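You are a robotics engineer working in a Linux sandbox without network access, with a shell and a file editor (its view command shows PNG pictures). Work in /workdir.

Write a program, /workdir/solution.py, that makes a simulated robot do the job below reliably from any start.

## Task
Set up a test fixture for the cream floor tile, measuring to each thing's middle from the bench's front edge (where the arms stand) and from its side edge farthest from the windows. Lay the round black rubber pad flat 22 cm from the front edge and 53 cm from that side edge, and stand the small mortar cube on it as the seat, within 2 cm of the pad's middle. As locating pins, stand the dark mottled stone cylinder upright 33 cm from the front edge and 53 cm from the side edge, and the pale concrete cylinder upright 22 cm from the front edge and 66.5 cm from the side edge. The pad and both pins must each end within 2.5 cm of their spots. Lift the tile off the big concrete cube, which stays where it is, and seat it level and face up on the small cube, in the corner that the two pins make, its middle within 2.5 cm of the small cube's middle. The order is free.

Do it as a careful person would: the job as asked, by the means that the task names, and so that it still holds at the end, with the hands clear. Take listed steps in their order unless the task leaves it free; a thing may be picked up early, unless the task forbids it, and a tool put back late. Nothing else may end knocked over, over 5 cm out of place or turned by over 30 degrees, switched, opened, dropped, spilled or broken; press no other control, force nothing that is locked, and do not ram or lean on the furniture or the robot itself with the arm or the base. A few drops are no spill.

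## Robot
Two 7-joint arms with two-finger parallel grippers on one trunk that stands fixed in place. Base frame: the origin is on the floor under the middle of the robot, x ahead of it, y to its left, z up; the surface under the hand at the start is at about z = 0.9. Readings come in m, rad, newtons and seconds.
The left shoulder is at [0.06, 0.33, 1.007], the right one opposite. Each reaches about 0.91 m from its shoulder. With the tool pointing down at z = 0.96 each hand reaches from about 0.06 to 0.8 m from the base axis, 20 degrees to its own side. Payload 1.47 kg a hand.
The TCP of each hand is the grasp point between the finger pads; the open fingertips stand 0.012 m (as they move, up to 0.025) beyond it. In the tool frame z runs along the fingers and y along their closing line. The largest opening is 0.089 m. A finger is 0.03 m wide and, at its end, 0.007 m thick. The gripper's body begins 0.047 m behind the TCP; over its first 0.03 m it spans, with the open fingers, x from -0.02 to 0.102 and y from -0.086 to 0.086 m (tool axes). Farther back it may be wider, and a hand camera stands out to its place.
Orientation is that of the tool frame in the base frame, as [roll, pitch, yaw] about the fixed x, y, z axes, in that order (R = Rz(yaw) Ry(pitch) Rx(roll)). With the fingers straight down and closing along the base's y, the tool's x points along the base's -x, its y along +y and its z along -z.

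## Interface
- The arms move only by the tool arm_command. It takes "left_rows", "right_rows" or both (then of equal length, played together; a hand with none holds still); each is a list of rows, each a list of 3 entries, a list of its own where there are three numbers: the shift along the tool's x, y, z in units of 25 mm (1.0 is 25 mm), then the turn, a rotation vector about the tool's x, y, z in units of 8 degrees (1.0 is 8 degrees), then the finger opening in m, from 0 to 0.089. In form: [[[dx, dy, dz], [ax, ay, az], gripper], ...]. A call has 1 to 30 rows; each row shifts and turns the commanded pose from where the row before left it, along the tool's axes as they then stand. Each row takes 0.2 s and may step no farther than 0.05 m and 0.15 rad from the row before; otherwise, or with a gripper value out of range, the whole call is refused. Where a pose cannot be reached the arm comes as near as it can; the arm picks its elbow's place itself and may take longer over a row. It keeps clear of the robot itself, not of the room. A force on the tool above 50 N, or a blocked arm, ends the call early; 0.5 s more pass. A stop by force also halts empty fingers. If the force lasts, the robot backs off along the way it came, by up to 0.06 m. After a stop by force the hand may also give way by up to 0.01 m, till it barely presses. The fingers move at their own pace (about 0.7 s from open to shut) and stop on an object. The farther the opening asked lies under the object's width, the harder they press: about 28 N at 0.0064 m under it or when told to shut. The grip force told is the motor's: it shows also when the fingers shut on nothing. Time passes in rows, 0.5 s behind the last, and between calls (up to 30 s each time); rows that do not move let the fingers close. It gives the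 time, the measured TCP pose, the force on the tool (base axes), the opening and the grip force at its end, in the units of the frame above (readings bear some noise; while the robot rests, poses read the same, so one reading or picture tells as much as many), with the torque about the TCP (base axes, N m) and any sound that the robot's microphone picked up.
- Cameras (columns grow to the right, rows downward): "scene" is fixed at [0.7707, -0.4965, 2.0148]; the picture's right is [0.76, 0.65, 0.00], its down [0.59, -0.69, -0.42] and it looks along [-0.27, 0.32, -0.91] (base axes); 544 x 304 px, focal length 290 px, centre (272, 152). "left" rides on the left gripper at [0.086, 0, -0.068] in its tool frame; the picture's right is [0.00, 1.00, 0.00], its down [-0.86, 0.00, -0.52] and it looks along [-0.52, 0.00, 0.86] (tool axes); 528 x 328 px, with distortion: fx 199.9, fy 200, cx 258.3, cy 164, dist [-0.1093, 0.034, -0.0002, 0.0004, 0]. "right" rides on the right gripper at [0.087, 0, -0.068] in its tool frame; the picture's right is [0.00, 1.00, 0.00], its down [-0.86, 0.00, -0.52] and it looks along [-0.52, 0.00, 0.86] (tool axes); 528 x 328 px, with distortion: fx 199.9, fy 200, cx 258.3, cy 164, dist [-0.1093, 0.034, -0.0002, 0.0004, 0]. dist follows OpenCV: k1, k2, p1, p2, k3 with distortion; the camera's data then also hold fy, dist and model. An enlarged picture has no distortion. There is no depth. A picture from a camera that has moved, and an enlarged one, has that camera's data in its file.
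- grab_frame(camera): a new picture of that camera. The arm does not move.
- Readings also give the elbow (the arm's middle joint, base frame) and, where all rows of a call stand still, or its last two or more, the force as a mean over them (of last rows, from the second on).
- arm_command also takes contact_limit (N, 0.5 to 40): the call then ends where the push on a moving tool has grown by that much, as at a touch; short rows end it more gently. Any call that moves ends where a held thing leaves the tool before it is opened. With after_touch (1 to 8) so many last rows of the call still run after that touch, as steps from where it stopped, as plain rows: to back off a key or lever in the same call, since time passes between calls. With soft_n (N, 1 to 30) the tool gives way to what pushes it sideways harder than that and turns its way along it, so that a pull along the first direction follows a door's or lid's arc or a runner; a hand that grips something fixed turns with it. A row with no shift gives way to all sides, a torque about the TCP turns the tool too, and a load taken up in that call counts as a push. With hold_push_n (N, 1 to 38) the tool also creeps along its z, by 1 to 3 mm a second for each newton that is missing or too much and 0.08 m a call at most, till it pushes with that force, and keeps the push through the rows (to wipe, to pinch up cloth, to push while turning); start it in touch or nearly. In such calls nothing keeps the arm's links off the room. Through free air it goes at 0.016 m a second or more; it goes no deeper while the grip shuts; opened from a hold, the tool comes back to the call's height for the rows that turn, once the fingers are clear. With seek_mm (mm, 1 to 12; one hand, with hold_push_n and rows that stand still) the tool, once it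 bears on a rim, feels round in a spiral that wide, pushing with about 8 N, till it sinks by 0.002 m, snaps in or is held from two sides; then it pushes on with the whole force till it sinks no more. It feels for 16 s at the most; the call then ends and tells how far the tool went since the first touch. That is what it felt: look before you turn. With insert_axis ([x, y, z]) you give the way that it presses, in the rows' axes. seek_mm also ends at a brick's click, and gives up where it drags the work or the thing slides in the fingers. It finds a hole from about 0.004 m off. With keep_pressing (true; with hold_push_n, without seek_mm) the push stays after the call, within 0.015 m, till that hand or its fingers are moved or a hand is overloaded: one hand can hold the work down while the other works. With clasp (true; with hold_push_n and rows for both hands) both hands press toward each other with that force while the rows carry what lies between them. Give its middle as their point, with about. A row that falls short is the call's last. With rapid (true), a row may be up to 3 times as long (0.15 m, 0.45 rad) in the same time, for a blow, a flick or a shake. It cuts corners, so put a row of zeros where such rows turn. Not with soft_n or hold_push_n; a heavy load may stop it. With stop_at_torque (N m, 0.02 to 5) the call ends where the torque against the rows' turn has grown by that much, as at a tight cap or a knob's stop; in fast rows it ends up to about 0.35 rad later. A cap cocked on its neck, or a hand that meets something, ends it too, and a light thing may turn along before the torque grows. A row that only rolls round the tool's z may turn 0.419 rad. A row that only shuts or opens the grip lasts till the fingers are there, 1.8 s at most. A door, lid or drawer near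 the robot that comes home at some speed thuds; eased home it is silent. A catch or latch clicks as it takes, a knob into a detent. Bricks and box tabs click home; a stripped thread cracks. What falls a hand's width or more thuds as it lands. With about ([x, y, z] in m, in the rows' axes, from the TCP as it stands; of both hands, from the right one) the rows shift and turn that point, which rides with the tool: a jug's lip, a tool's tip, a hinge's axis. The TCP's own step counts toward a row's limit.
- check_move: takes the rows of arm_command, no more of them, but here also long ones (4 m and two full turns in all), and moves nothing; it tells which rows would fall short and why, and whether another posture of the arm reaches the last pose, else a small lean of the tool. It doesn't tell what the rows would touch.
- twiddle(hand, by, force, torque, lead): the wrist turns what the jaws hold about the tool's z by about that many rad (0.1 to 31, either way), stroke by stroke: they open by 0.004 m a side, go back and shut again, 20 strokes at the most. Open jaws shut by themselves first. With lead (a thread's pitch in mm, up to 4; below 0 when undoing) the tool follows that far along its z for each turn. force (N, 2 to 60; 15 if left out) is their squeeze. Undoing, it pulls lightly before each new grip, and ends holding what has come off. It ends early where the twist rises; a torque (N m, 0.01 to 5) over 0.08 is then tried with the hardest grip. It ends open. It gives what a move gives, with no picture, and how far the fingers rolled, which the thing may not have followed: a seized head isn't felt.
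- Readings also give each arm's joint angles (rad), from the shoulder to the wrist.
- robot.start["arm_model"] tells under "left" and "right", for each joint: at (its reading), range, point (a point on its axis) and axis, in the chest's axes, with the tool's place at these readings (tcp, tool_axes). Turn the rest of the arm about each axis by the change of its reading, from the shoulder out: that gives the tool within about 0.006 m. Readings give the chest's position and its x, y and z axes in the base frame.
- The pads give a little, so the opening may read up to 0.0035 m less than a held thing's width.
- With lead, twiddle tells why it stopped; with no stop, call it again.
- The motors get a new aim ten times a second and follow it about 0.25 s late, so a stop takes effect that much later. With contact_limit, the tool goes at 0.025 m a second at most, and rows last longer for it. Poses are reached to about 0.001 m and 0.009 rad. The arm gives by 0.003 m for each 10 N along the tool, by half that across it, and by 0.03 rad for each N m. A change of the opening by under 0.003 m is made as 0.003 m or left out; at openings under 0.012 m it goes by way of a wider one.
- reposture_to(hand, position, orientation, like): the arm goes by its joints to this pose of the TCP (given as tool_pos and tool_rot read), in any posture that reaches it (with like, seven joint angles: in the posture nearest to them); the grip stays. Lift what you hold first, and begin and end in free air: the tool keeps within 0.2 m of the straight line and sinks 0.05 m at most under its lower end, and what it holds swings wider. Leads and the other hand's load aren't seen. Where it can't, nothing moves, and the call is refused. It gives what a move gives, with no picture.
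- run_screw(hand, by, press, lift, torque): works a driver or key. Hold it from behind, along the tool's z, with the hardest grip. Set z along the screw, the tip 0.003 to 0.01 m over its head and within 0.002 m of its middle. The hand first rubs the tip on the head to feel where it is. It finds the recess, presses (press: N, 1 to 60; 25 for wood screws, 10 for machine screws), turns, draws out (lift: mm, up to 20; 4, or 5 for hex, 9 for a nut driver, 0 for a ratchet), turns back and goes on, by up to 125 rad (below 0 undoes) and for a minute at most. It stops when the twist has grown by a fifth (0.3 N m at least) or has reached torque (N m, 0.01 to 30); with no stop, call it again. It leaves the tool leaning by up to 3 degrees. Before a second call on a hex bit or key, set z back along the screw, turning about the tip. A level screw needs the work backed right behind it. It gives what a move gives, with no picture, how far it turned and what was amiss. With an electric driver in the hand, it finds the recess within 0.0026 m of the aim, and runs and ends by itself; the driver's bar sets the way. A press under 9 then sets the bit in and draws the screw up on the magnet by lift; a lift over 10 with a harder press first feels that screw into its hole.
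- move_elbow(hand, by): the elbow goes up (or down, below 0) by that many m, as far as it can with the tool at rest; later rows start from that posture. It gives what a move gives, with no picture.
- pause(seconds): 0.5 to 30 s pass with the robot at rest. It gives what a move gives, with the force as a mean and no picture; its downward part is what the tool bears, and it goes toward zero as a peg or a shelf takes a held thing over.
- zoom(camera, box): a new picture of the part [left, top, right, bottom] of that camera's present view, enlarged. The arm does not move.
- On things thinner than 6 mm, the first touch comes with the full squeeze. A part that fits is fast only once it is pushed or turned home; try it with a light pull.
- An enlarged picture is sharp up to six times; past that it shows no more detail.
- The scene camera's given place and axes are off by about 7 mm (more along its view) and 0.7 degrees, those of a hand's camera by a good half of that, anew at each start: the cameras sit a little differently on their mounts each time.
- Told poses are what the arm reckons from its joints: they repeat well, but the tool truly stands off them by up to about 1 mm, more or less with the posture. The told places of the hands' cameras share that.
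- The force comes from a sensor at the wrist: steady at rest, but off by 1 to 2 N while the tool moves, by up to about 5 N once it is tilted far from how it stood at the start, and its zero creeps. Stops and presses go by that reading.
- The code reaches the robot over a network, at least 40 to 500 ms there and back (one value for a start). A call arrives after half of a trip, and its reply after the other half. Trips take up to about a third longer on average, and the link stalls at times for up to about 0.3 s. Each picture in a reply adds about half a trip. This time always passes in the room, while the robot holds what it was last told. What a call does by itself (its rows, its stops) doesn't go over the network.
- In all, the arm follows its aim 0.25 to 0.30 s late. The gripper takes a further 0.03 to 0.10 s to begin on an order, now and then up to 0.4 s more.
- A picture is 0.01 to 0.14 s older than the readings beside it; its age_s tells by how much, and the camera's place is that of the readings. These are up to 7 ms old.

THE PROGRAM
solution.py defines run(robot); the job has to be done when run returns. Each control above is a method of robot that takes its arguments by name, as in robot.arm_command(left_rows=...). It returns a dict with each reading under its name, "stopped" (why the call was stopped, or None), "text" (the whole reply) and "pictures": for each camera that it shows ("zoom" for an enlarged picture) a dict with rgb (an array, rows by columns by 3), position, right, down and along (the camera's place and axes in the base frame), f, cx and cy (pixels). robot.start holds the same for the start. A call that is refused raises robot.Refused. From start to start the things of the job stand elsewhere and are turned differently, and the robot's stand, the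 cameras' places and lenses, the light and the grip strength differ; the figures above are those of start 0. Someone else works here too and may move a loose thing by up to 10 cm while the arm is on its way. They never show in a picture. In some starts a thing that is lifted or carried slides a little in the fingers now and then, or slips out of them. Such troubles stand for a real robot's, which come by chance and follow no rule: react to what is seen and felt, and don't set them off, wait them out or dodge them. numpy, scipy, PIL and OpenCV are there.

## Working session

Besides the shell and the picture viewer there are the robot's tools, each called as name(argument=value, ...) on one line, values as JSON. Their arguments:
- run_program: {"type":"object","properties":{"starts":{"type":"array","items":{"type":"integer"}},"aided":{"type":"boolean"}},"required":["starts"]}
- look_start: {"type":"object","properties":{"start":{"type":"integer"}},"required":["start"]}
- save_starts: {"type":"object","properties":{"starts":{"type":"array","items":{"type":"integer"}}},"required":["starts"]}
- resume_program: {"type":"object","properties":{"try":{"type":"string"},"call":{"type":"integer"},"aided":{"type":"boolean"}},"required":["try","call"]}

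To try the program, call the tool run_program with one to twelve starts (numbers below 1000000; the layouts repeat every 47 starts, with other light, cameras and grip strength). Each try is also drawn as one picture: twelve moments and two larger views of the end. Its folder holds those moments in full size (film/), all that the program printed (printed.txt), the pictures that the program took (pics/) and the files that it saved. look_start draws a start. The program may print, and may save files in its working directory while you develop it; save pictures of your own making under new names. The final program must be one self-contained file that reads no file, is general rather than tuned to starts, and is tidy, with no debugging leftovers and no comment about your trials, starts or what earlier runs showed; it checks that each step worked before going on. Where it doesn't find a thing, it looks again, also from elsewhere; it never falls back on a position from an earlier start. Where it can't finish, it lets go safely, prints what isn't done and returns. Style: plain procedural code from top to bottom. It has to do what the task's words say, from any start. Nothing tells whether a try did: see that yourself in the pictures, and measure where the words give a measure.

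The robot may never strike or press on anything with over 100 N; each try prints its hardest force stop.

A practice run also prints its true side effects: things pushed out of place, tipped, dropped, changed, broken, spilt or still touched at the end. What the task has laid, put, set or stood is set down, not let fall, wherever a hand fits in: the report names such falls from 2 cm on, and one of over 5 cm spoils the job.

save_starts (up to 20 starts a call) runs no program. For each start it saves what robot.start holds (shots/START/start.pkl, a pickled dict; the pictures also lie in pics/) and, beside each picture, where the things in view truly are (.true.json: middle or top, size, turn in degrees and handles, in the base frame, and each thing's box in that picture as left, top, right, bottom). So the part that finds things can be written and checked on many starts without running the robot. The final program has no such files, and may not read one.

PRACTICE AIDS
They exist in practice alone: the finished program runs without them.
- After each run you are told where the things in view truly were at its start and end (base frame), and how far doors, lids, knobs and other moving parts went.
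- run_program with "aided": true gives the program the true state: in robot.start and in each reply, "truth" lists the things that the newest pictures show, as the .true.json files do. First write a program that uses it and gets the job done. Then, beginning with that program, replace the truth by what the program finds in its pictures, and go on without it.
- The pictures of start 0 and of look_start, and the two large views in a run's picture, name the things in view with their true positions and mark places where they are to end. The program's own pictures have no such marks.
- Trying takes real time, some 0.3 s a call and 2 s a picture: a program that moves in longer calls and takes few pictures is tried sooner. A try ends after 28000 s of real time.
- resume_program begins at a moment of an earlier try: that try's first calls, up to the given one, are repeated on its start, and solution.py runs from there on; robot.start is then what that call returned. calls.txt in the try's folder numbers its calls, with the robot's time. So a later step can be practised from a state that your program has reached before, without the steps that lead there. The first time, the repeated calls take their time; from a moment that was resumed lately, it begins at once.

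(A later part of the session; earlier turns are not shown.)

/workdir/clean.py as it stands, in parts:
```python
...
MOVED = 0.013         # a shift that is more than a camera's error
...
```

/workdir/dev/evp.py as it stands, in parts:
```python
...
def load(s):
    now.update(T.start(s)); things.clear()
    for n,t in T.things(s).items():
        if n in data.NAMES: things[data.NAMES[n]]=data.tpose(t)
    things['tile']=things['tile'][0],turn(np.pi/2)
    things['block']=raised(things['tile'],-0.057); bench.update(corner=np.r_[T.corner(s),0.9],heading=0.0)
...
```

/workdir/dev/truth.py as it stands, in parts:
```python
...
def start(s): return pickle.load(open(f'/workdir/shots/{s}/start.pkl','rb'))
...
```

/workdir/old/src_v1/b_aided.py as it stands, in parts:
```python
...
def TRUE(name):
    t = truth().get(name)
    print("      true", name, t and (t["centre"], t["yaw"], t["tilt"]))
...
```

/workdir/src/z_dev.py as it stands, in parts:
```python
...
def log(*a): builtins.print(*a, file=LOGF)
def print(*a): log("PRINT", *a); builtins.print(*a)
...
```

```bash
cd /workdir; cat > dev/brief.sh <<'EOF'
for r in "$@"; do echo "## $r"; grep "work_on\|TRUE-MOVED [sc]\|TRUE-MOVED tile\|TRUE-MOVED block\|PRINT\|ROOM\|SOUND\|WEIGHT\|^ FIND" $r/log.txt | sed -n '6,$p' | sed 's/ {.*//' | cut -c1-110 | tr '\n' '|'; echo; done
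EOF
bash dev/brief.sh runs/012_*; grep -v "     see [tc]" runs/012_start11/log.txt | sed -n '/work_on pad/,$p' | cut -c1-200 | head -30
```

```text
## runs/012_start1
== work_on stone pin| WEIGHT stone pin 6.2|PRINT The stone pin has slipped.|== work_on stone pin| WEIGHT stone pin 5.9|PRINT The stone pin has slipped.|== work_on stone pin| WEIGHT stone pin 6.0|== work_on pad|== work_on cube| WEIGHT cube 2.9|== work_on tile| WEIGHT tile 8.7|== work_on concrete pin| WEIGHT concrete pin 5.4|PRINT The fixture is set up.|
## runs/012_start10
== work_on stone pin| WEIGHT stone pin 6.3|== work_on pad|== work_on cube| WEIGHT cube 3.2|== work_on cube| WEIGHT cube 3.1|== work_on tile| WEIGHT tile 9.2|== work_on concrete pin| WEIGHT concrete pin 5.8|PRINT The fixture is set up.|
## runs/012_start11
 FIND tile|== work_on stone pin| WEIGHT stone pin 6.3| FIND tile|== work_on pad|PRINT Trouble: there is no free way for the pad| FIND tile|== work_on pad|PRINT Trouble: there is no free way for the pad| FIND tile|== work_on pad|PRINT Trouble: there is no free way for the pad| FIND tile|== work_on pad|PRINT Trouble: there is no free way for the pad|PRINT Not in place: pad, cube, tile, concrete pin|
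## runs/012_start2
== work_on stone pin| WEIGHT stone pin 6.2|== work_on pad|== work_on cube| WEIGHT cube 3.1|== work_on tile| WEIGHT tile 8.9|== work_on concrete pin| WEIGHT concrete pin 5.3|PRINT The fixture is set up.|
## runs/012_start3
== work_on stone pin| WEIGHT stone pin 6.0|== work_on pad|== work_on pad|== work_on cube| WEIGHT cube 3.0|== work_on tile| WEIGHT tile 8.8|== work_on concrete pin| WEIGHT concrete pin 5.2|PRINT The fixture is set up.|
## runs/012_start7
== work_on stone pin| WEIGHT stone pin 6.1|== work_on pad|== work_on pad|== work_on cube| WEIGHT cube 3.3|== work_on tile| WEIGHT tile 9.3|== work_on concrete pin| WEIGHT concrete pin 5.6|PRINT The concrete pin has slipped.|== work_on concrete pin| WEIGHT concrete pin 5.4|PRINT The fixture is set up.|
## runs/012_start8
== work_on stone pin| WEIGHT stone pin 6.0|== work_on pad|== work_on cube| WEIGHT cube 3.0|== work_on tile| WEIGHT tile 8.7|== work_on concrete pin| WEIGHT concrete pin 5.4|PRINT The fixture is set up.|
## runs/012_start9
== work_on stone pin|   TRUE-MOVED stone pin [282, 378] [192, 361] 0.95 -167.0 0| WEIGHT stone pin 6.1|== work_on pad|== work_on cube| WEIGHT cube 3.0|== work_on tile|PRINT Trouble: it found no way there; nothing moved|== work_on tile| WEIGHT tile 9.1|== work_on concrete pin| WEIGHT concrete pin 5.3|PRINT The fixture is set up.|
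== work_on pad {'tile': [140, 116], 'block': [140, 119], 'pad': [93, 217], 'stone pin': [330, 529], 'concrete pin': [378, 626], 'cube': [234, 283]}
 plan pad [93, 217] -> [220, 530] None 0.2s
 plan pad [93, 217] -> [220, 530] None 0.2s
 plan pad [93, 217] -> [220, 530] None 0.3s
 plan pad [93, 217] -> [220, 530] None 0.2s
PRINT Trouble: there is no free way for the pad
   c69 t121.3 left [-141, -70] z351 err [-0. -0.  1.] 0.1 F [-0.2, 0.3, -0.2] o 0.0884 0.1 
  view #29 scene c70
 FIND tile
  view #30 scene c71
  view #31 scene c72
   c73 t127.3 left [111, 121] z289 err [ 1.  1. -1.] 0.3 F [-0.7, 0.9, 0.3] o 0.0884 0.0 
  view #32 left c74
     see pad 0.69/0.68 [92, 216] shift 1 ERR [ 0. -0.  0.] next 0.45
     see stone pin 0.66/1.00 [329, 530] shift 1 ERR [-0.  0.  0.] next 0.36
== work_on pad {'tile': [121, 134], 'block': [140, 119], 'pad': [93, 217], 'stone pin': [330, 529], 'concrete pin': [378, 626], 'cube': [234, 283]}
 plan pad [93, 217] -> [220, 530] None 0.2s
 plan pad [93, 217] -> [220, 530] None 0.2s
 plan pad [93, 217] -> [220, 530] None 0.3s
 plan pad [93, 217] -> [220, 530] None 0.2s
PRINT Trouble: there is no free way for the pad
   c75 t131.4 left [-141, -70] z350 err [-0. -0. -0.] 0.1 F [-0.4, 0.3, 0.1] o 0.0884 0.1 
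  view #33 scene c76
 FIND tile
  view #34 scene c77
  view #35 scene c78
   c79 t137.6 left [91, 138] z290 err [ 0. -0. -1.] 0.4 F [-0.9, 0.6, -0.5] o 0.0884 0.1 
  view #36 left c80
     see pad 0.67/0.63 [92, 216] shift 1 ERR [ 0. -0.  0.] next 0.43
     see stone pin 0.66/1.00 [329, 530] shift 1 ERR [-0.  0.  0.] next 0.36
```

```bash
cd /workdir; head -45 runs/012_start11/log.txt | cut -c1-200; python3 dev/show.py 012_start11 0 1 2 3 4 5
```

```text
   c1 t3.3 left [0.28 0.6  1.25] z350 err [ 0.  0. -0.] 0.2 F [-0.1, 0.3, -0.4] o 0.0888 0.1 
   c2 t4.1 right [ 0.357 -0.16   1.17 ] z270 err [0. 0. 0.] 0.0 F [-0.3, -0.1, 0.1] o 0.0888 0.1 
   c3 t7.4 right [ 0.28 -0.6   1.25] z350 err [0. 0. 0.] 0.1 F [-0.1, 0.0, 0.0] o 0.0888 0.0 
   c4 t10.1 left [0.42  0.331 1.189] z289 err [-0.  1. -1.] 0.4 F [0.0, 0.4, 0.1] o 0.0888 0.0 
  view #0 left c5
 calibrated left [ 7.  -0.6 -3.6 -0.1  2.7  3.2]
 bench True {'corner': array([0.42 , 0.531, 0.9  ]), 'heading': np.float64(0.0034906585039880264)}
   c6 t14.2 left [171, 219] z291 err [ 1. -0.  1.] 0.3 F [0.0, 0.2, 0.0] o 0.0888 0.0 
  view #1 left c7
 bench True {'corner': array([0.421, 0.53 , 0.9  ]), 'heading': np.float64(0.0034906585039880264)}
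   c8 t17.9 left [-141, -71] z350 err [-0.  1.  0.] 0.1 F [-0.5, 0.4, -0.1] o 0.0888 0.0 
  view #2 scene c9
 FIND tile
     see tile 0.27/1.00 [123, 146]  ERR [-31. 725.   0.] 
  view #3 scene c10
     see tile 0.26/1.00 [98, 173]  ERR [-56. 698.   0.] next 0.25
   c11 t25.1 left [94, 150] z289 err [ 1. -0. -1.] 0.2 F [-0.1, 0.2, 0.1] o 0.0888 0.1 
  view #4 left c12
     see tile 0.40/1.00 [140, 119]  ERR [-14. 752.   0.] next 0.37
 FIND pad
     see pad 0.77/0.97 [83, 225]  ERR [-9. -9.  0.] 
  view #5 scene c13
     see pad 0.65/1.00 [83, 223]  ERR [-9. -7.  0.] next 0.18
 FIND stone pin
     see stone pin 0.59/1.00 [26, 358]  ERR [-8. -7.  0.] next 0.33
  view #6 scene c14
     see stone pin 0.59/1.00 [27, 358]  ERR [-7. -7.  0.] next 0.27
 FIND concrete pin
     see concrete pin 0.52/1.00 [370, 632]  ERR [-7. -3.  0.] next 0.38
  view #7 scene c15
     see concrete pin 0.57/1.00 [371, 631]  ERR [-7. -3.  0.] next 0.28
 FIND cube
     see cube 0.46/1.00 [223, 288]  ERR [-11.  -6.   0.] next 0.33
  view #8 scene c16
     see cube 0.46/1.00 [225, 287]  ERR [-9. -6.  0.] next 0.32
   c17 t30.9 left [-140, -70] z350 err [ 1. -0. -0.] 0.3 F [-0.1, 0.1, 0.1] o 0.0888 0.0 
   c18 t36.5 right [-25, 363] z292 err [1. 0. 2.] 0.3 F [-0.2, 0.3, 0.7] o 0.0888 0.1 
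  view #9 right c19
 calibrated right [ 3.   1.5  0.9 -0.2  1.9  2.9]
     see tile 0.22/0.88 [162, 141] shift 31 ERR [  8. 730.   0.] next 0.17
     see pad 0.70/0.69 [94, 213] shift 15 ERR [2. 2. 0.] next 0.42
     see stone pin 0.59/1.00 [34, 351] shift 10 ERR [-0.  0.  0.] next 0.29
     see concrete pin 0.61/0.79 [377, 624] shift 10 ERR [-1.  5.  0.] next 0.39
     see cube 0.48/1.00 [235, 280] shift 13 ERR [1. 2. 0.] next 0.24
 calibrated scene [ 2.3  1.8 -1.  -4.   6.3  2.4]
```

View /tmp/show.png

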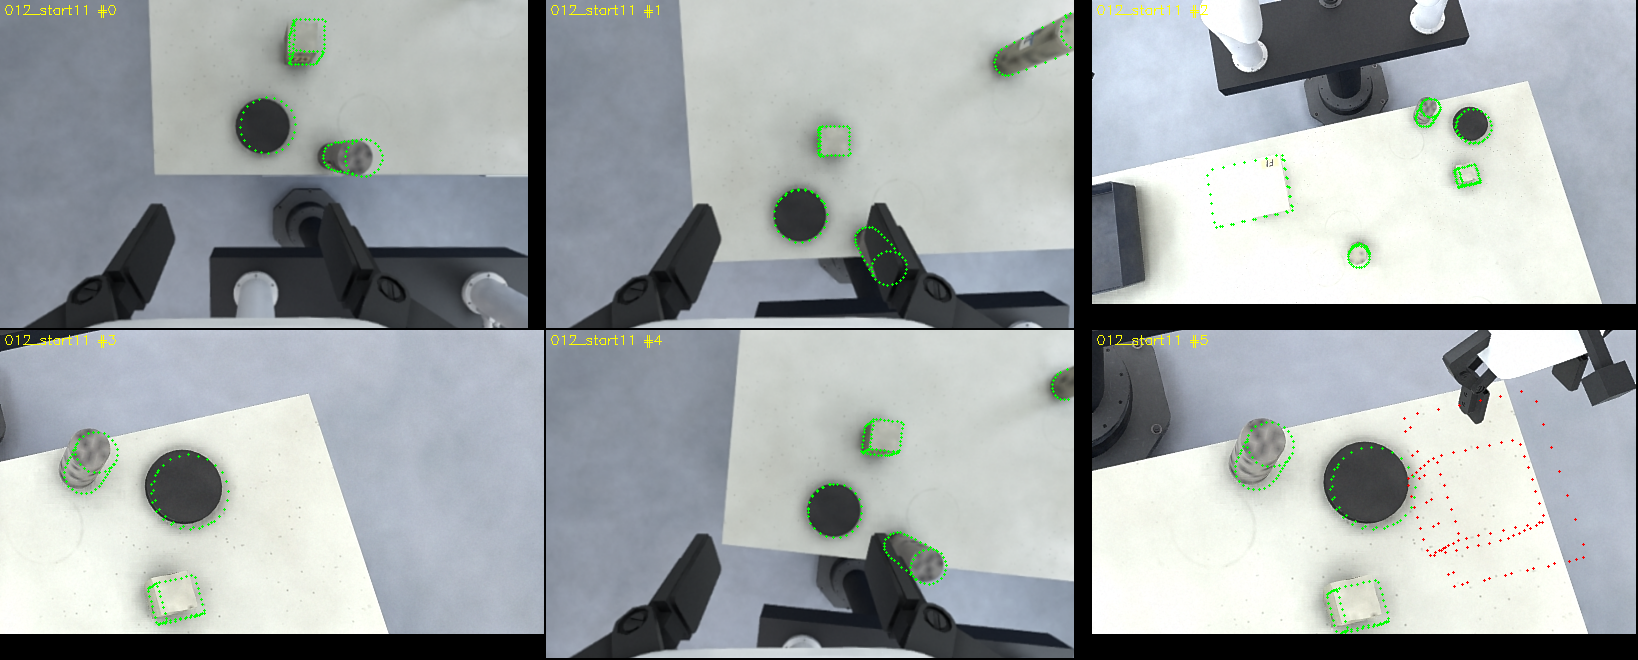

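```bash
cd /workdir; python3 - <<'EOF'
import pickle,cv2,numpy as np
L=pickle.load(open('runs/012_start11/log.pkl','rb'))
a=L[2]['pictures']['scene']['rgb']; print(a.dtype,a[190,150],a[250,150],a[200,300], (a>=254).all(2).mean())
b=pickle.load(open('shots/11/start.pkl','rb'))['pictures']['scene']['rgb']; print(b[190,150],b[250,150],b[200,300])
s=L[0]
out=np.hstack([cv2.resize(x[120:260,80:260],None,fx=4,fy=4,interpolation=cv2.INTER_CUBIC) for x in (a,b)])
cv2.imwrite('/tmp/show.png',out[...,::-1])
for k in range(34):
    b=pickle.load(open(f'shots/{k}/start.pkl','rb'))['pictures']['scene']['rgb']; print(k,'%.2f'%(b>=253).any(2).mean(),end='; ')
EOF
```

```text
uint8 [255 255 255] [254 254 247] [253 255 246] 0.07130417956656347
[255 255 252] [252 255 246] [246 250 241]
0 0.00; 1 0.00; 2 0.01; 3 0.00; 4 0.00; 5 0.00; 6 0.00; 7 0.00; 8 0.01; 9 0.01; 10 0.00; 11 0.23; 12 0.00; 13 0.00; 14 0.01; 15 0.00; 16 0.00; 17 0.00; 18 0.00; 19 0.00; 20 0.00; 21 0.00; 22 0.00; 23 0.01; 24 0.00; 25 0.12; 26 0.00; 27 0.00; 28 0.00; 29 0.01; 30 0.02; 31 0.00; 32 0.00; 33 0.00; 
```

View /tmp/show.png

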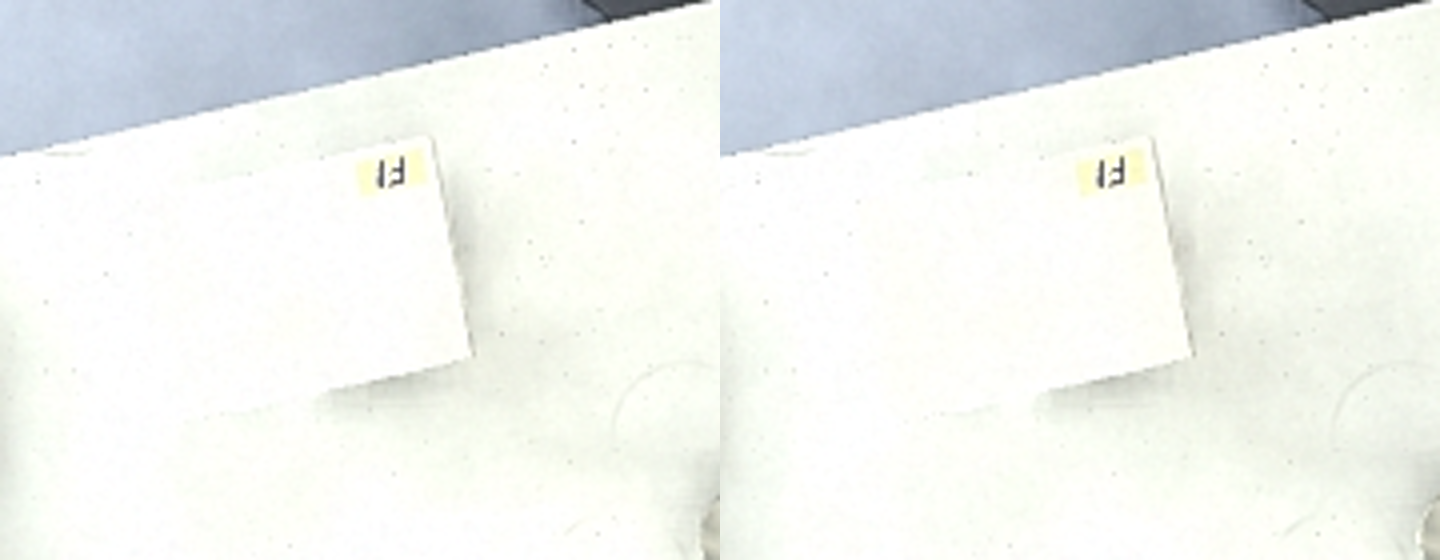

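```bash
cd /workdir; sed -n '/work_on tile/,/WEIGHT tile/p' runs/012_start9/log.txt | grep -v "     see" | cut -c1-200; for r in runs/012_start{1,2,3,7,8,9,10}; do echo $r;  sed -n '/WEIGHT tile/,/work_on/p' $r/log.txt | grep "see tile\|see cube\|view\| o 0.02[6-9]" | cut -c1-90 | sed 's/     see //; s/  view //; s/ next.*//;s/ *c[0-9]* t[0-9.]* left//; s/ err.* F/ F/' | tr '\n' '|' | cut -c1-800; echo; done
```

```text
== work_on tile {'tile': [205, 871], 'block': [205, 871], 'pad': [220, 530], 'stone pin': [326, 529], 'concrete pin': [637, 658], 'cube': [220, 530]}
 plan tile [205, 871] -> [218, 532] ('left', 'lean 90', 'yaw', array([-90., -90.]), [[186, 790]]) 0.0s
PRINT Trouble: it found no way there; nothing moved
  view #42 scene c111
== work_on tile {'tile': [205, 871], 'block': [205, 871], 'pad': [220, 530], 'stone pin': [326, 529], 'concrete pin': [637, 658], 'cube': [220, 530]}
 plan tile [205, 871] -> [218, 532] ('left', 'lean 90', 'yaw', array([-90., -90.]), [[186, 790]]) 0.0s
   c112 t187.0 left [163, 692] z277 err [ 0. -0.  0.] 0.3 F [-0.1, -0.2, -0.6] o 0.0887 0.1 
   c114 t195.2 left [169, 719] z105 err [-0.  2. -2.] 0.3 F [0.0, -0.4, -0.5] o 0.0275 0.0 
  view #43 scene c115
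   c116 t199.2 left [185, 790] z108 err [-1. -1.  1.] 0.2 F [0.2, 0.1, -0.5] o 0.0275 0.2 
      force 0.4
   c118 t201.9 left [185, 790] z107  F [0.0, -0.1, -0.3] o 0.0139 22.3 
   c119 t203.8 left [186, 788] z130 err [ 0.  1. -2.] 0.5 F [-0.1, -0.2, -9.6] o 0.0139 21.9 
      force 9.5
 WEIGHT tile 9.1
runs/012_start1
#51 left c159|cube 0.48/1.00 [219, 532] shift 1 ERR [ 1. -2. -0.] |#52 left c161|cube 0.44/0.57 [220, 534] shift 4 ERR [ 2. -4. -0.] |#53 scene c162|tile 0.61/0.96 [210, 531] shift 2 ERR [1. 0. 1.]|#54 left c164|cube 0.44/0.66 [220, 534] shift 3 ERR [ 2. -4. -0.] | [203, 451] z68  F [0.0, 0.0, 0.0] o 0.0276 0.0 | [186, 383] z71 F [-0.2, 0.2, 0.1] o 0.0276 0.1 |#55 left c171|tile 0.63/1.00 [221, 537] shift 5 ERR [ 0. -4. -0.] |cube none| [186, 382] z271 F [0.0, 0.1, 0.0] o 0.0276 0.1 | [-93, -122] z350 F [0.2, -0.6, 0.1] o 0.0276 0.1|#56 scene c174|tile 0.59/0.94 [221, 533] shift 1 ERR [ 0.  0. -0.]|#57 scene c175|tile 0.59/0.89 [220, 534] shift 1 ERR [-1. -1. -0.]|

runs/012_start2
#40 left c116|cube 0.57/1.00 [222, 532] shift 5 ERR [ 3. -3. -0.] |#41 left c118|cube 0.38/0.60 [224, 526] shift 6 ERR [ 5.  3. -0.] |#42 scene c119|tile 0.63/0.95 [208, 531] shift 0 ERR [ 2. -1.  0.]|#43 left c121|cube none| [205, 450] z69  F [-0.7, -1.1, 0.2] o 0.0276 0.2 | [190, 382] z71 F [-0.3, -1.0, 0.1] o 0.0276 0.0 |#44 left c128|tile 0.54/1.00 [226, 533] shift 3 ERR [ 4. -2. -0.] |cube none| [190, 381] z269 F [-0.4, -1.0, -0.4] o 0.0276 0.| [6, -220] z350 F [0.0, -0.2, 0.0] o 0.0276 0.1 |#45 scene c131|tile 0.63/1.00 [223, 532] shift 0 ERR [ 1. -1. -0.]|#46 scene c132|tile 0.56/0.92 [222, 533] shift 2 ERR [-0. -2. -0.]|

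runs/012_start3
#46 left c132|cube 0.46/1.00 [221, 531] shift 2 ERR [-1. -4. -0.] |#47 left c134|cube 0.45/0.59 [222, 533] shift 4 ERR [ 0. -6. -0.] |#48 scene c135|tile 0.62/0.93 [209, 534] shift 3 ERR [1. 0. 1.]|#49 left c137|cube 0.45/0.61 [222, 533] shift 4 ERR [ 0. -6. -0.] | [203, 448] z68  F [-0.8, 0.9, -1.7] o 0.0277 0.1 | [186, 380] z71 F [-0.9, 1.2, -1.5] o 0.0277 0.0 |#50 left c144|tile 0.28/0.56 [246, 465] shift 71 ERR [24. 68. 37.] |cube none| [187, 379] z269 F [-0.5, 1.3, -1.9] o 0.0277 0.0| [-194, -69] z350 F [0.2, 0.1, 0.3] o 0.0277 0.0 |#51 scene c147|tile 0.60/1.00 [223, 532] shift 1 ERR [ 1.  0. -0.]|#52 scene c148|tile 0.58/0.96 [223, 533] shift 1 ERR [ 1. -1. -0.]|

runs/012_start7
#49 left c140|cube 0.62/1.00 [224, 531] shift 3 ERR [ 2. -2. -0.] |#50 left c142|cube none|#51 scene c143|tile 0.62/0.91 [210, 533] shift 1 ERR [2. 1. 1.]|#52 left c145|cube 0.58/0.64 [225, 532] shift 5 ERR [ 3. -3. -0.] | [206, 449] z69  F [0.6, 0.1, 0.1] o 0.0275 0.0 | [190, 381] z71 F [0.7, 0.2, -0.2] o 0.0275 0.1 |#53 left c152|tile 0.60/1.00 [223, 537] shift 5 ERR [ 0. -4. -0.]|cube none| [189, 382] z270 F [0.5, 0.2, 0.1] o 0.0275 0.1 | [-92, -21] z351 F [-0.3, -0.1, -0.1] o 0.0275 0.|#54 scene c155|tile 0.66/1.00 [225, 533] shift 1 ERR [ 2.  0. -0.]|#55 scene c156|tile 0.61/0.95 [224, 534] shift 1 ERR [ 1. -1. -0.]|

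runs/012_start8
#46 left c132|cube 0.46/1.00 [216, 529] shift 2 ERR [-1.  0. -0.] |#47 left c134|cube 0.45/0.72 [219, 532] shift 3 ERR [ 2. -3. -0.] |#48 scene c135|tile 0.64/0.95 [210, 533] shift 1 ERR [ 3. -1.  1.]|#49 left c137|cube 0.46/0.83 [219, 533] shift 3 ERR [ 2. -4. -0.] | [204, 449] z68  F [-0.9, -0.7, -0.2] o 0.0275 0.0 | [189, 381] z71 F [-1.0, -0.3, -0.2] o 0.0281 0.0|#50 left c144|tile 0.58/1.00 [221, 536] shift 5 ERR [-0. -5. -0.]|cube none| [189, 381] z270 F [-1.1, -0.3, -0.3] o 0.0275 0.| [-146, -71] z350 F [-0.4, -0.2, 0.3] o 0.0275 0.|#51 scene c147|tile 0.67/1.00 [224, 533] shift 1 ERR [ 3. -1. -0.]|#52 scene c148|tile 0.47/0.97 [222, 526] shift 7 ERR [ 1.  5. -0.]|

runs/012_start9
#44 left c124|cube 0.67/1.00 [224, 534] shift 6 ERR [ 4. -4. -0.]|#45 left c126|cube 0.36/0.70 [217, 528] shift 4 ERR [-4.  2. -0.] |#46 scene c127|tile 0.65/0.94 [207, 533] shift 2 ERR [ 1. -2.  1.]|#47 left c129|cube none| [203, 449] z68  F [-0.3, 0.0, -0.2] o 0.0281 0.1 | [188, 380] z72 F [0.0, -0.4, -0.4] o 0.0281 0.1 |#48 left c136|tile none|cube none| [188, 380] z270 F [-0.2, 0.0, -0.5] o 0.0281 0.1| [6, -219] z350 F [-0.3, 0.2, -0.6] o 0.0281 0.1 |#49 scene c139|tile 0.63/1.00 [221, 533] shift 0 ERR [ 1. -1. -0.]|#50 scene c140|tile 0.58/0.97 [220, 531] shift 2 ERR [-1.  0. -0.]|

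runs/012_start10
#47 left c142|cube 0.55/1.00 [223, 532] shift 4 ERR [ 2. -2. -0.]|#48 left c144|cube none|#49 scene c145|tile 0.54/0.95 [204, 533] shift 1 ERR [ 1. -0.  0.]|#50 left c147|cube 0.48/0.99 [225, 532] shift 6 ERR [ 4. -2. -0.] | [206, 450] z69  F [0.3, 0.5, 0.3] o 0.0275 0.1 | [190, 381] z72 F [0.5, 0.4, -0.1] o 0.0275 0.1 |#51 left c154|tile 0.61/1.00 [225, 533] shift 1 ERR [ 2. -1. -0.] |cube none| [190, 381] z269 F [0.2, 0.4, -0.2] o 0.0275 0.1 | [-39, -71] z349 F [0.1, 0.2, 0.3] o 0.0275 0.0 |#52 scene c157|tile 0.59/0.94 [223, 532] shift 0 ERR [ 0. -0. -0.]|#53 scene c158|tile 0.60/0.90 [223, 533] shift 1 ERR [-0. -1. -0.]|
```

```bash
cd /workdir; sed -n '/WEIGHT cube/,/work_on tile/p' runs/012_start10/log.txt | grep -v "     see [tsc][ito]\|  force" | cut -c1-160 | head -50;  sed -n '/WEIGHT stone/,/work_on pad/p' runs/012_start1/log.txt | grep -v "     see [tpc]\|view" | cut -c1-130 | head -50
```

```text
 WEIGHT cube 3.2
   c83 t150.0 left [255, 313] z65 err [-0. -1.  0.] 0.2 F [0.2, 0.5, -2.5] o 0.0499 27.6 
  view #32 scene c85
     see pad 0.78/1.00 [221, 530] shift 2 ERR [1. 1. 0.] next 0.61
   c86 t154.2 left [255, 357] z65 err [-0. -0.  0.] 0.2 F [0.3, 0.1, -2.7] o 0.0499 27.8 
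  view #33 left c88
     see pad 0.16/0.41 [214, 505] shift 24 ERR [-6. 26.  0.] 
   c89 t157.6 left [244, 368] z67 err [19. 34.  2.] 3.8 F [-0.5, 0.2, -1.2] o 0.0499 28.0 stopped in row 6 (left hand): the force on the tool changed by as much
  view #34 scene c91
     see pad 0.77/1.00 [221, 530] shift 2 ERR [1. 1. 0.] next 0.61
   c92 t160.4 left [241, 371] z67 err [1. 1. 2.] 0.4 F [1.4, 1.0, 1.2] o 0.0499 27.7 
   c93 t161.7 left [240, 371] z66 err [-1. -0. 39.] 0.1 F [0.4, 0.7, -1.0] o 0.0499 27.8 stopped in row 3 (left hand): the force on the tool changed by as much 
   c94 t163.1 left [240, 371] z66  F [0.1, 0.2, 0.2] o 0.0715 0.0 
   c95 t165.4 left [240, 371] z186 err [ 0.  0. -0.] 0.0 F [0.0, 0.5, 0.1] o 0.0715 0.2 
  view #35 left c96
     see pad 0.51/0.49 [220, 528] shift 1 ERR [0. 3. 0.] next 0.27
     see cube 0.51/1.00 [240, 371] shift 4 ERR [-1.  1.  0.] next 0.26
   c97 t167.2 left [240, 371] z270 err [ 1. -0. -0.] 0.3 F [0.1, 0.4, -0.1] o 0.0715 0.1 
   c98 t168.9 left [-40, -72] z350 err [-1.  1. -0.] 0.6 F [0.2, 0.8, -0.1] o 0.0715 0.1 
  view #36 scene c99
     see pad 0.78/1.00 [221, 530] shift 2 ERR [1. 1. 0.] next 0.61
     see cube 0.43/1.00 [240, 372] shift 1 ERR [-1.  0.  0.] next 0.31
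== work_on cube {'tile': [198, 869], 'block': [198, 869], 'pad': [219, 528], 'stone pin': [331, 527], 'concrete pin': [510, 842], 'cube': [240, 371]}
 plan cube [240, 371] -> [219, 528] ('left', 'lean 0', 'yaw', array([-60., -45.]), [[240, 371], [215, 435], [214, 495]]) 0.3s
 plan cube [240, 371] -> [219, 528] ('left', 'lean 0', 'yaw', array([-60., -45.]), [[240, 371], [215, 435], [214, 495]]) 0.2s
   c100 t174.1 left [238, 372] z150 err [-2. -1. -4.] 0.8 F [0.5, 0.7, 0.6] o 0.0888 0.0 
  view #37 left c101
     see pad 0.25/0.48 [221, 513] shift 16 ERR [ 1. 18.  0.] next 0.17
     see cube 0.47/1.00 [240, 371] shift 0 ERR [-1.  1.  0.] next 0.28
   c102 t177.8 left [239, 371] z93 err [-0. -0. -1.] 0.2 F [0.1, 0.4, 0.3] o 0.0883 0.0 
  view #38 left c103
     see pad 0.24/0.43 [218, 512] shift 16 ERR [-2. 18.  0.] 
     see cube 0.40/1.00 [241, 371] shift 1 ERR [0. 1. 0.] next 0.22
   c104 t181.4 left [239, 371] z33 err [-0. -0. -1.] 0.4 F [0.5, 0.3, -0.3] o 0.0883 0.1 
  view #39 left c105
     see pad none
     see cube 0.33/1.00 [242, 372] shift 2 ERR [ 1. -0.  0.] 
   c107 t184.8 left [239, 371] z34  F [-0.6, 0.5, 2.4] o 0.0499 27.8 
   c108 t186.7 left [240, 371] z64 err [ 0. -0. -0.] 0.2 F [0.0, 0.5, -3.1] o 0.0499 27.6 
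 WEIGHT cube 3.1
   c111 t191.9 left [215, 405] z65 err [ 0. -0.  0.] 0.2 F [0.0, 0.6, -2.6] o 0.0499 28.2 
  view #40 scene c113
     see pad 0.75/0.88 [221, 530] shift 2 ERR [1. 1. 0.] next 0.59
   c114 t196.8 left [215, 450] z65 err [ 0. -0.  0.] 0.5 F [0.1, 0.5, -3.0] o 0.0499 27.8 
  view #41 left c116
     see pad 0.45/0.60 [222, 529] shift 3 ERR [2. 1. 0.] next 0.17
   c117 t201.5 left [213, 494] z64 err [-1.  0. -1.] 0.4 F [0.3, 0.4, -2.9] o 0.0499 28.1 
  view #42 scene c119
     see pad 0.63/0.57 [220, 530] shift 1 ERR [-0.  1.  0.] next 0.49
   c120 t205.7 left [220, 529] z66 err [ 1. -0.  1.] 0.3 F [0.0, 0.6, -2.6] o 0.0499 27.5 
 WEIGHT stone pin 6.2
      force 6.1
   c29 t54.4 left [196, 377] z95 err [-0. -1.  0.] 0.4 F [0.2, 0.4, -6.0] o 0.0541 27.7 
      force 6.1
   c32 t59.7 left [243, 422] z94 err [ 1.  0. -1.] 0.4 F [-0.1, 0.4, -5.9] o 0.0541 28.0 
      force 5.9
   c35 t63.0 left [251, 431] z95 err [-21.  36.   0.] 0.5 F [0.1, 0.1, -0.2] o 0.0549 0.1 stopped in row 5 (left hand): the force 
      force -0.5
PRINT The stone pin has slipped.
   c37 t65.5 left [251, 431] z95 err [ 0.  0. 24.] 0.1 F [0.0, 0.6, 0.3] o 0.0541 28.0 stopped in row 4 (left hand): the force on 
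   c38 t67.0 left [251, 431] z95  F [0.0, 0.2, 0.3] o 0.0715 0.1 
   c39 t69.3 left [225, 415] z210 err [1. 1. 0.] 0.1 F [0.2, 0.3, -0.2] o 0.0715 0.0 
     see stone pin 0.70/1.00 [252, 432] shift 2 ERR [ 1. -2.  0.] next 0.18
   c41 t71.0 left [224, 415] z270 err [-1.  0. -0.] 0.2 F [-0.1, 0.2, 0.3] o 0.0715 0.0 
   c42 t72.8 left [-93, -122] z350 err [-1.  1.  0.] 0.4 F [0.0, -0.1, -0.2] o 0.0715 0.1 
     see stone pin 0.62/1.00 [250, 430] shift 3 ERR [-1.  0.  0.] next 0.46
== work_on stone pin {'tile': [200, 868], 'block': [200, 868], 'pad': [110, 213], 'stone pin': [252, 432], 'concrete pin': [503, 5
 plan stone pin [252, 432] -> [330, 530] ('left', 'lean 20', 'yaw', array([-30., -30.]), [[252, 432], [306, 496]]) 0.2s
 plan stone pin [252, 432] -> [330, 530] ('left', 'lean 20', 'yaw', array([-30., -30.]), [[252, 432], [306, 496]]) 0.2s
 plan stone pin [252, 432] -> [330, 530] ('left', 'lean 20', 'yaw', array([-30., -30.]), [[252, 432], [306, 496]]) 0.2s
   c44 t78.8 left [219, 411] z187 err [ 2. -0. -2.] 0.4 F [0.2, 0.2, -0.1] o 0.0884 0.0 
     see stone pin 0.71/1.00 [252, 431] shift 1 ERR [ 1. -1.  0.] next 0.17
   c46 t82.3 left [234, 421] z133 err [-1.  0. -0.] 0.4 F [0.0, 0.2, -0.2] o 0.0884 0.0 
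     see stone pin 0.53/1.00 [253, 432] shift 1 ERR [ 2. -2.  0.] next 0.20
   c48 t86.2 left [253, 432] z77 err [ 0. -0.  0.] 0.3 F [-0.2, 0.2, -0.2] o 0.0884 0.1 
     see stone pin 0.42/1.00 [251, 431] shift 2 ERR [ 0. -1.  0.] next 0.21
      force 0.1
   c51 t89.5 left [253, 431] z78  F [0.1, 0.6, -0.2] o 0.0541 27.8 
   c52 t91.6 left [252, 432] z95 err [ 0. -1. -0.] 0.4 F [0.2, 0.3, -6.1] o 0.0541 28.4 
      force 6.0
 WEIGHT stone pin 5.9
      force 6.0
   c55 t95.2 left [253, 433] z96 err [-23.  32.   0.] 0.3 F [0.1, 0.7, -0.8] o 0.0549 0.2 stopped in row 3 (left hand): the force 
      force -1.5
PRINT The stone pin has slipped.
   c57 t97.6 left [253, 433] z96 err [ 0.  0. 26.] 0.0 F [0.5, 0.0, 1.1] o 0.0541 27.6 stopped in row 3 (left hand): the force on 
   c58 t99.1 left [253, 433] z97  F [0.3, 0.0, 0.1] o 0.0715 0.1 
   c59 t101.4 left [226, 418] z211 err [ 0.  0. -0.] 0.0 F [0.4, 0.5, 0.0] o 0.0715 0.1 
     see stone pin 0.70/1.00 [252, 433] shift 0 ERR [ 1. -1.  0.] next 0.17
   c61 t102.9 left [227, 418] z270 err [0. 0. 0.] 0.0 F [0.2, 0.2, -0.1] o 0.0715 0.1 
   c62 t105.5 left [-91, -120] z350 err [ 1. -0. -0.] 0.1 F [0.1, 0.1, -0.2] o 0.0715 0.1 
     see stone pin 0.62/1.00 [250, 431] shift 2 ERR [-1.  1.  0.] next 0.45
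== work_on stone pin {'tile': [200, 868], 'block': [200, 868], 'pad': [110, 213], 'stone pin': [252, 433], 'concrete pin': [503, 5
 plan stone pin [252, 433] -> [330, 530] ('left', 'lean 20', 'yaw', array([-30., -30.]), [[252, 433], [306, 496]]) 0.2s
 plan stone pin [252, 433] -> [330, 530] ('left', 'lean 20', 'yaw', array([-30., -30.]), [[252, 433], [306, 496]]) 0.2s
 plan stone pin [252, 433] -> [330, 530] ('left', 'lean 20', 'yaw', array([-30., -30.]), [[252, 433], [306, 496]]) 0.2s
   c64 t112.1 left [215, 411] z191 err [-1.  1.  1.] 0.2 F [0.1, 0.1, -0.2] o 0.0884 0.1 
     see stone pin 0.69/1.00 [251, 433] shift 0 ERR [ 0. -1.  0.] next 0.17
   c66 t115.9 left [234, 422] z132 err [ 0.  0. -1.] 0.2 F [0.2, 0.4, -0.3] o 0.0884 0.1 
     see stone pin 0.52/1.00 [253, 433] shift 2 ERR [ 2. -1.  0.] next 0.21
```

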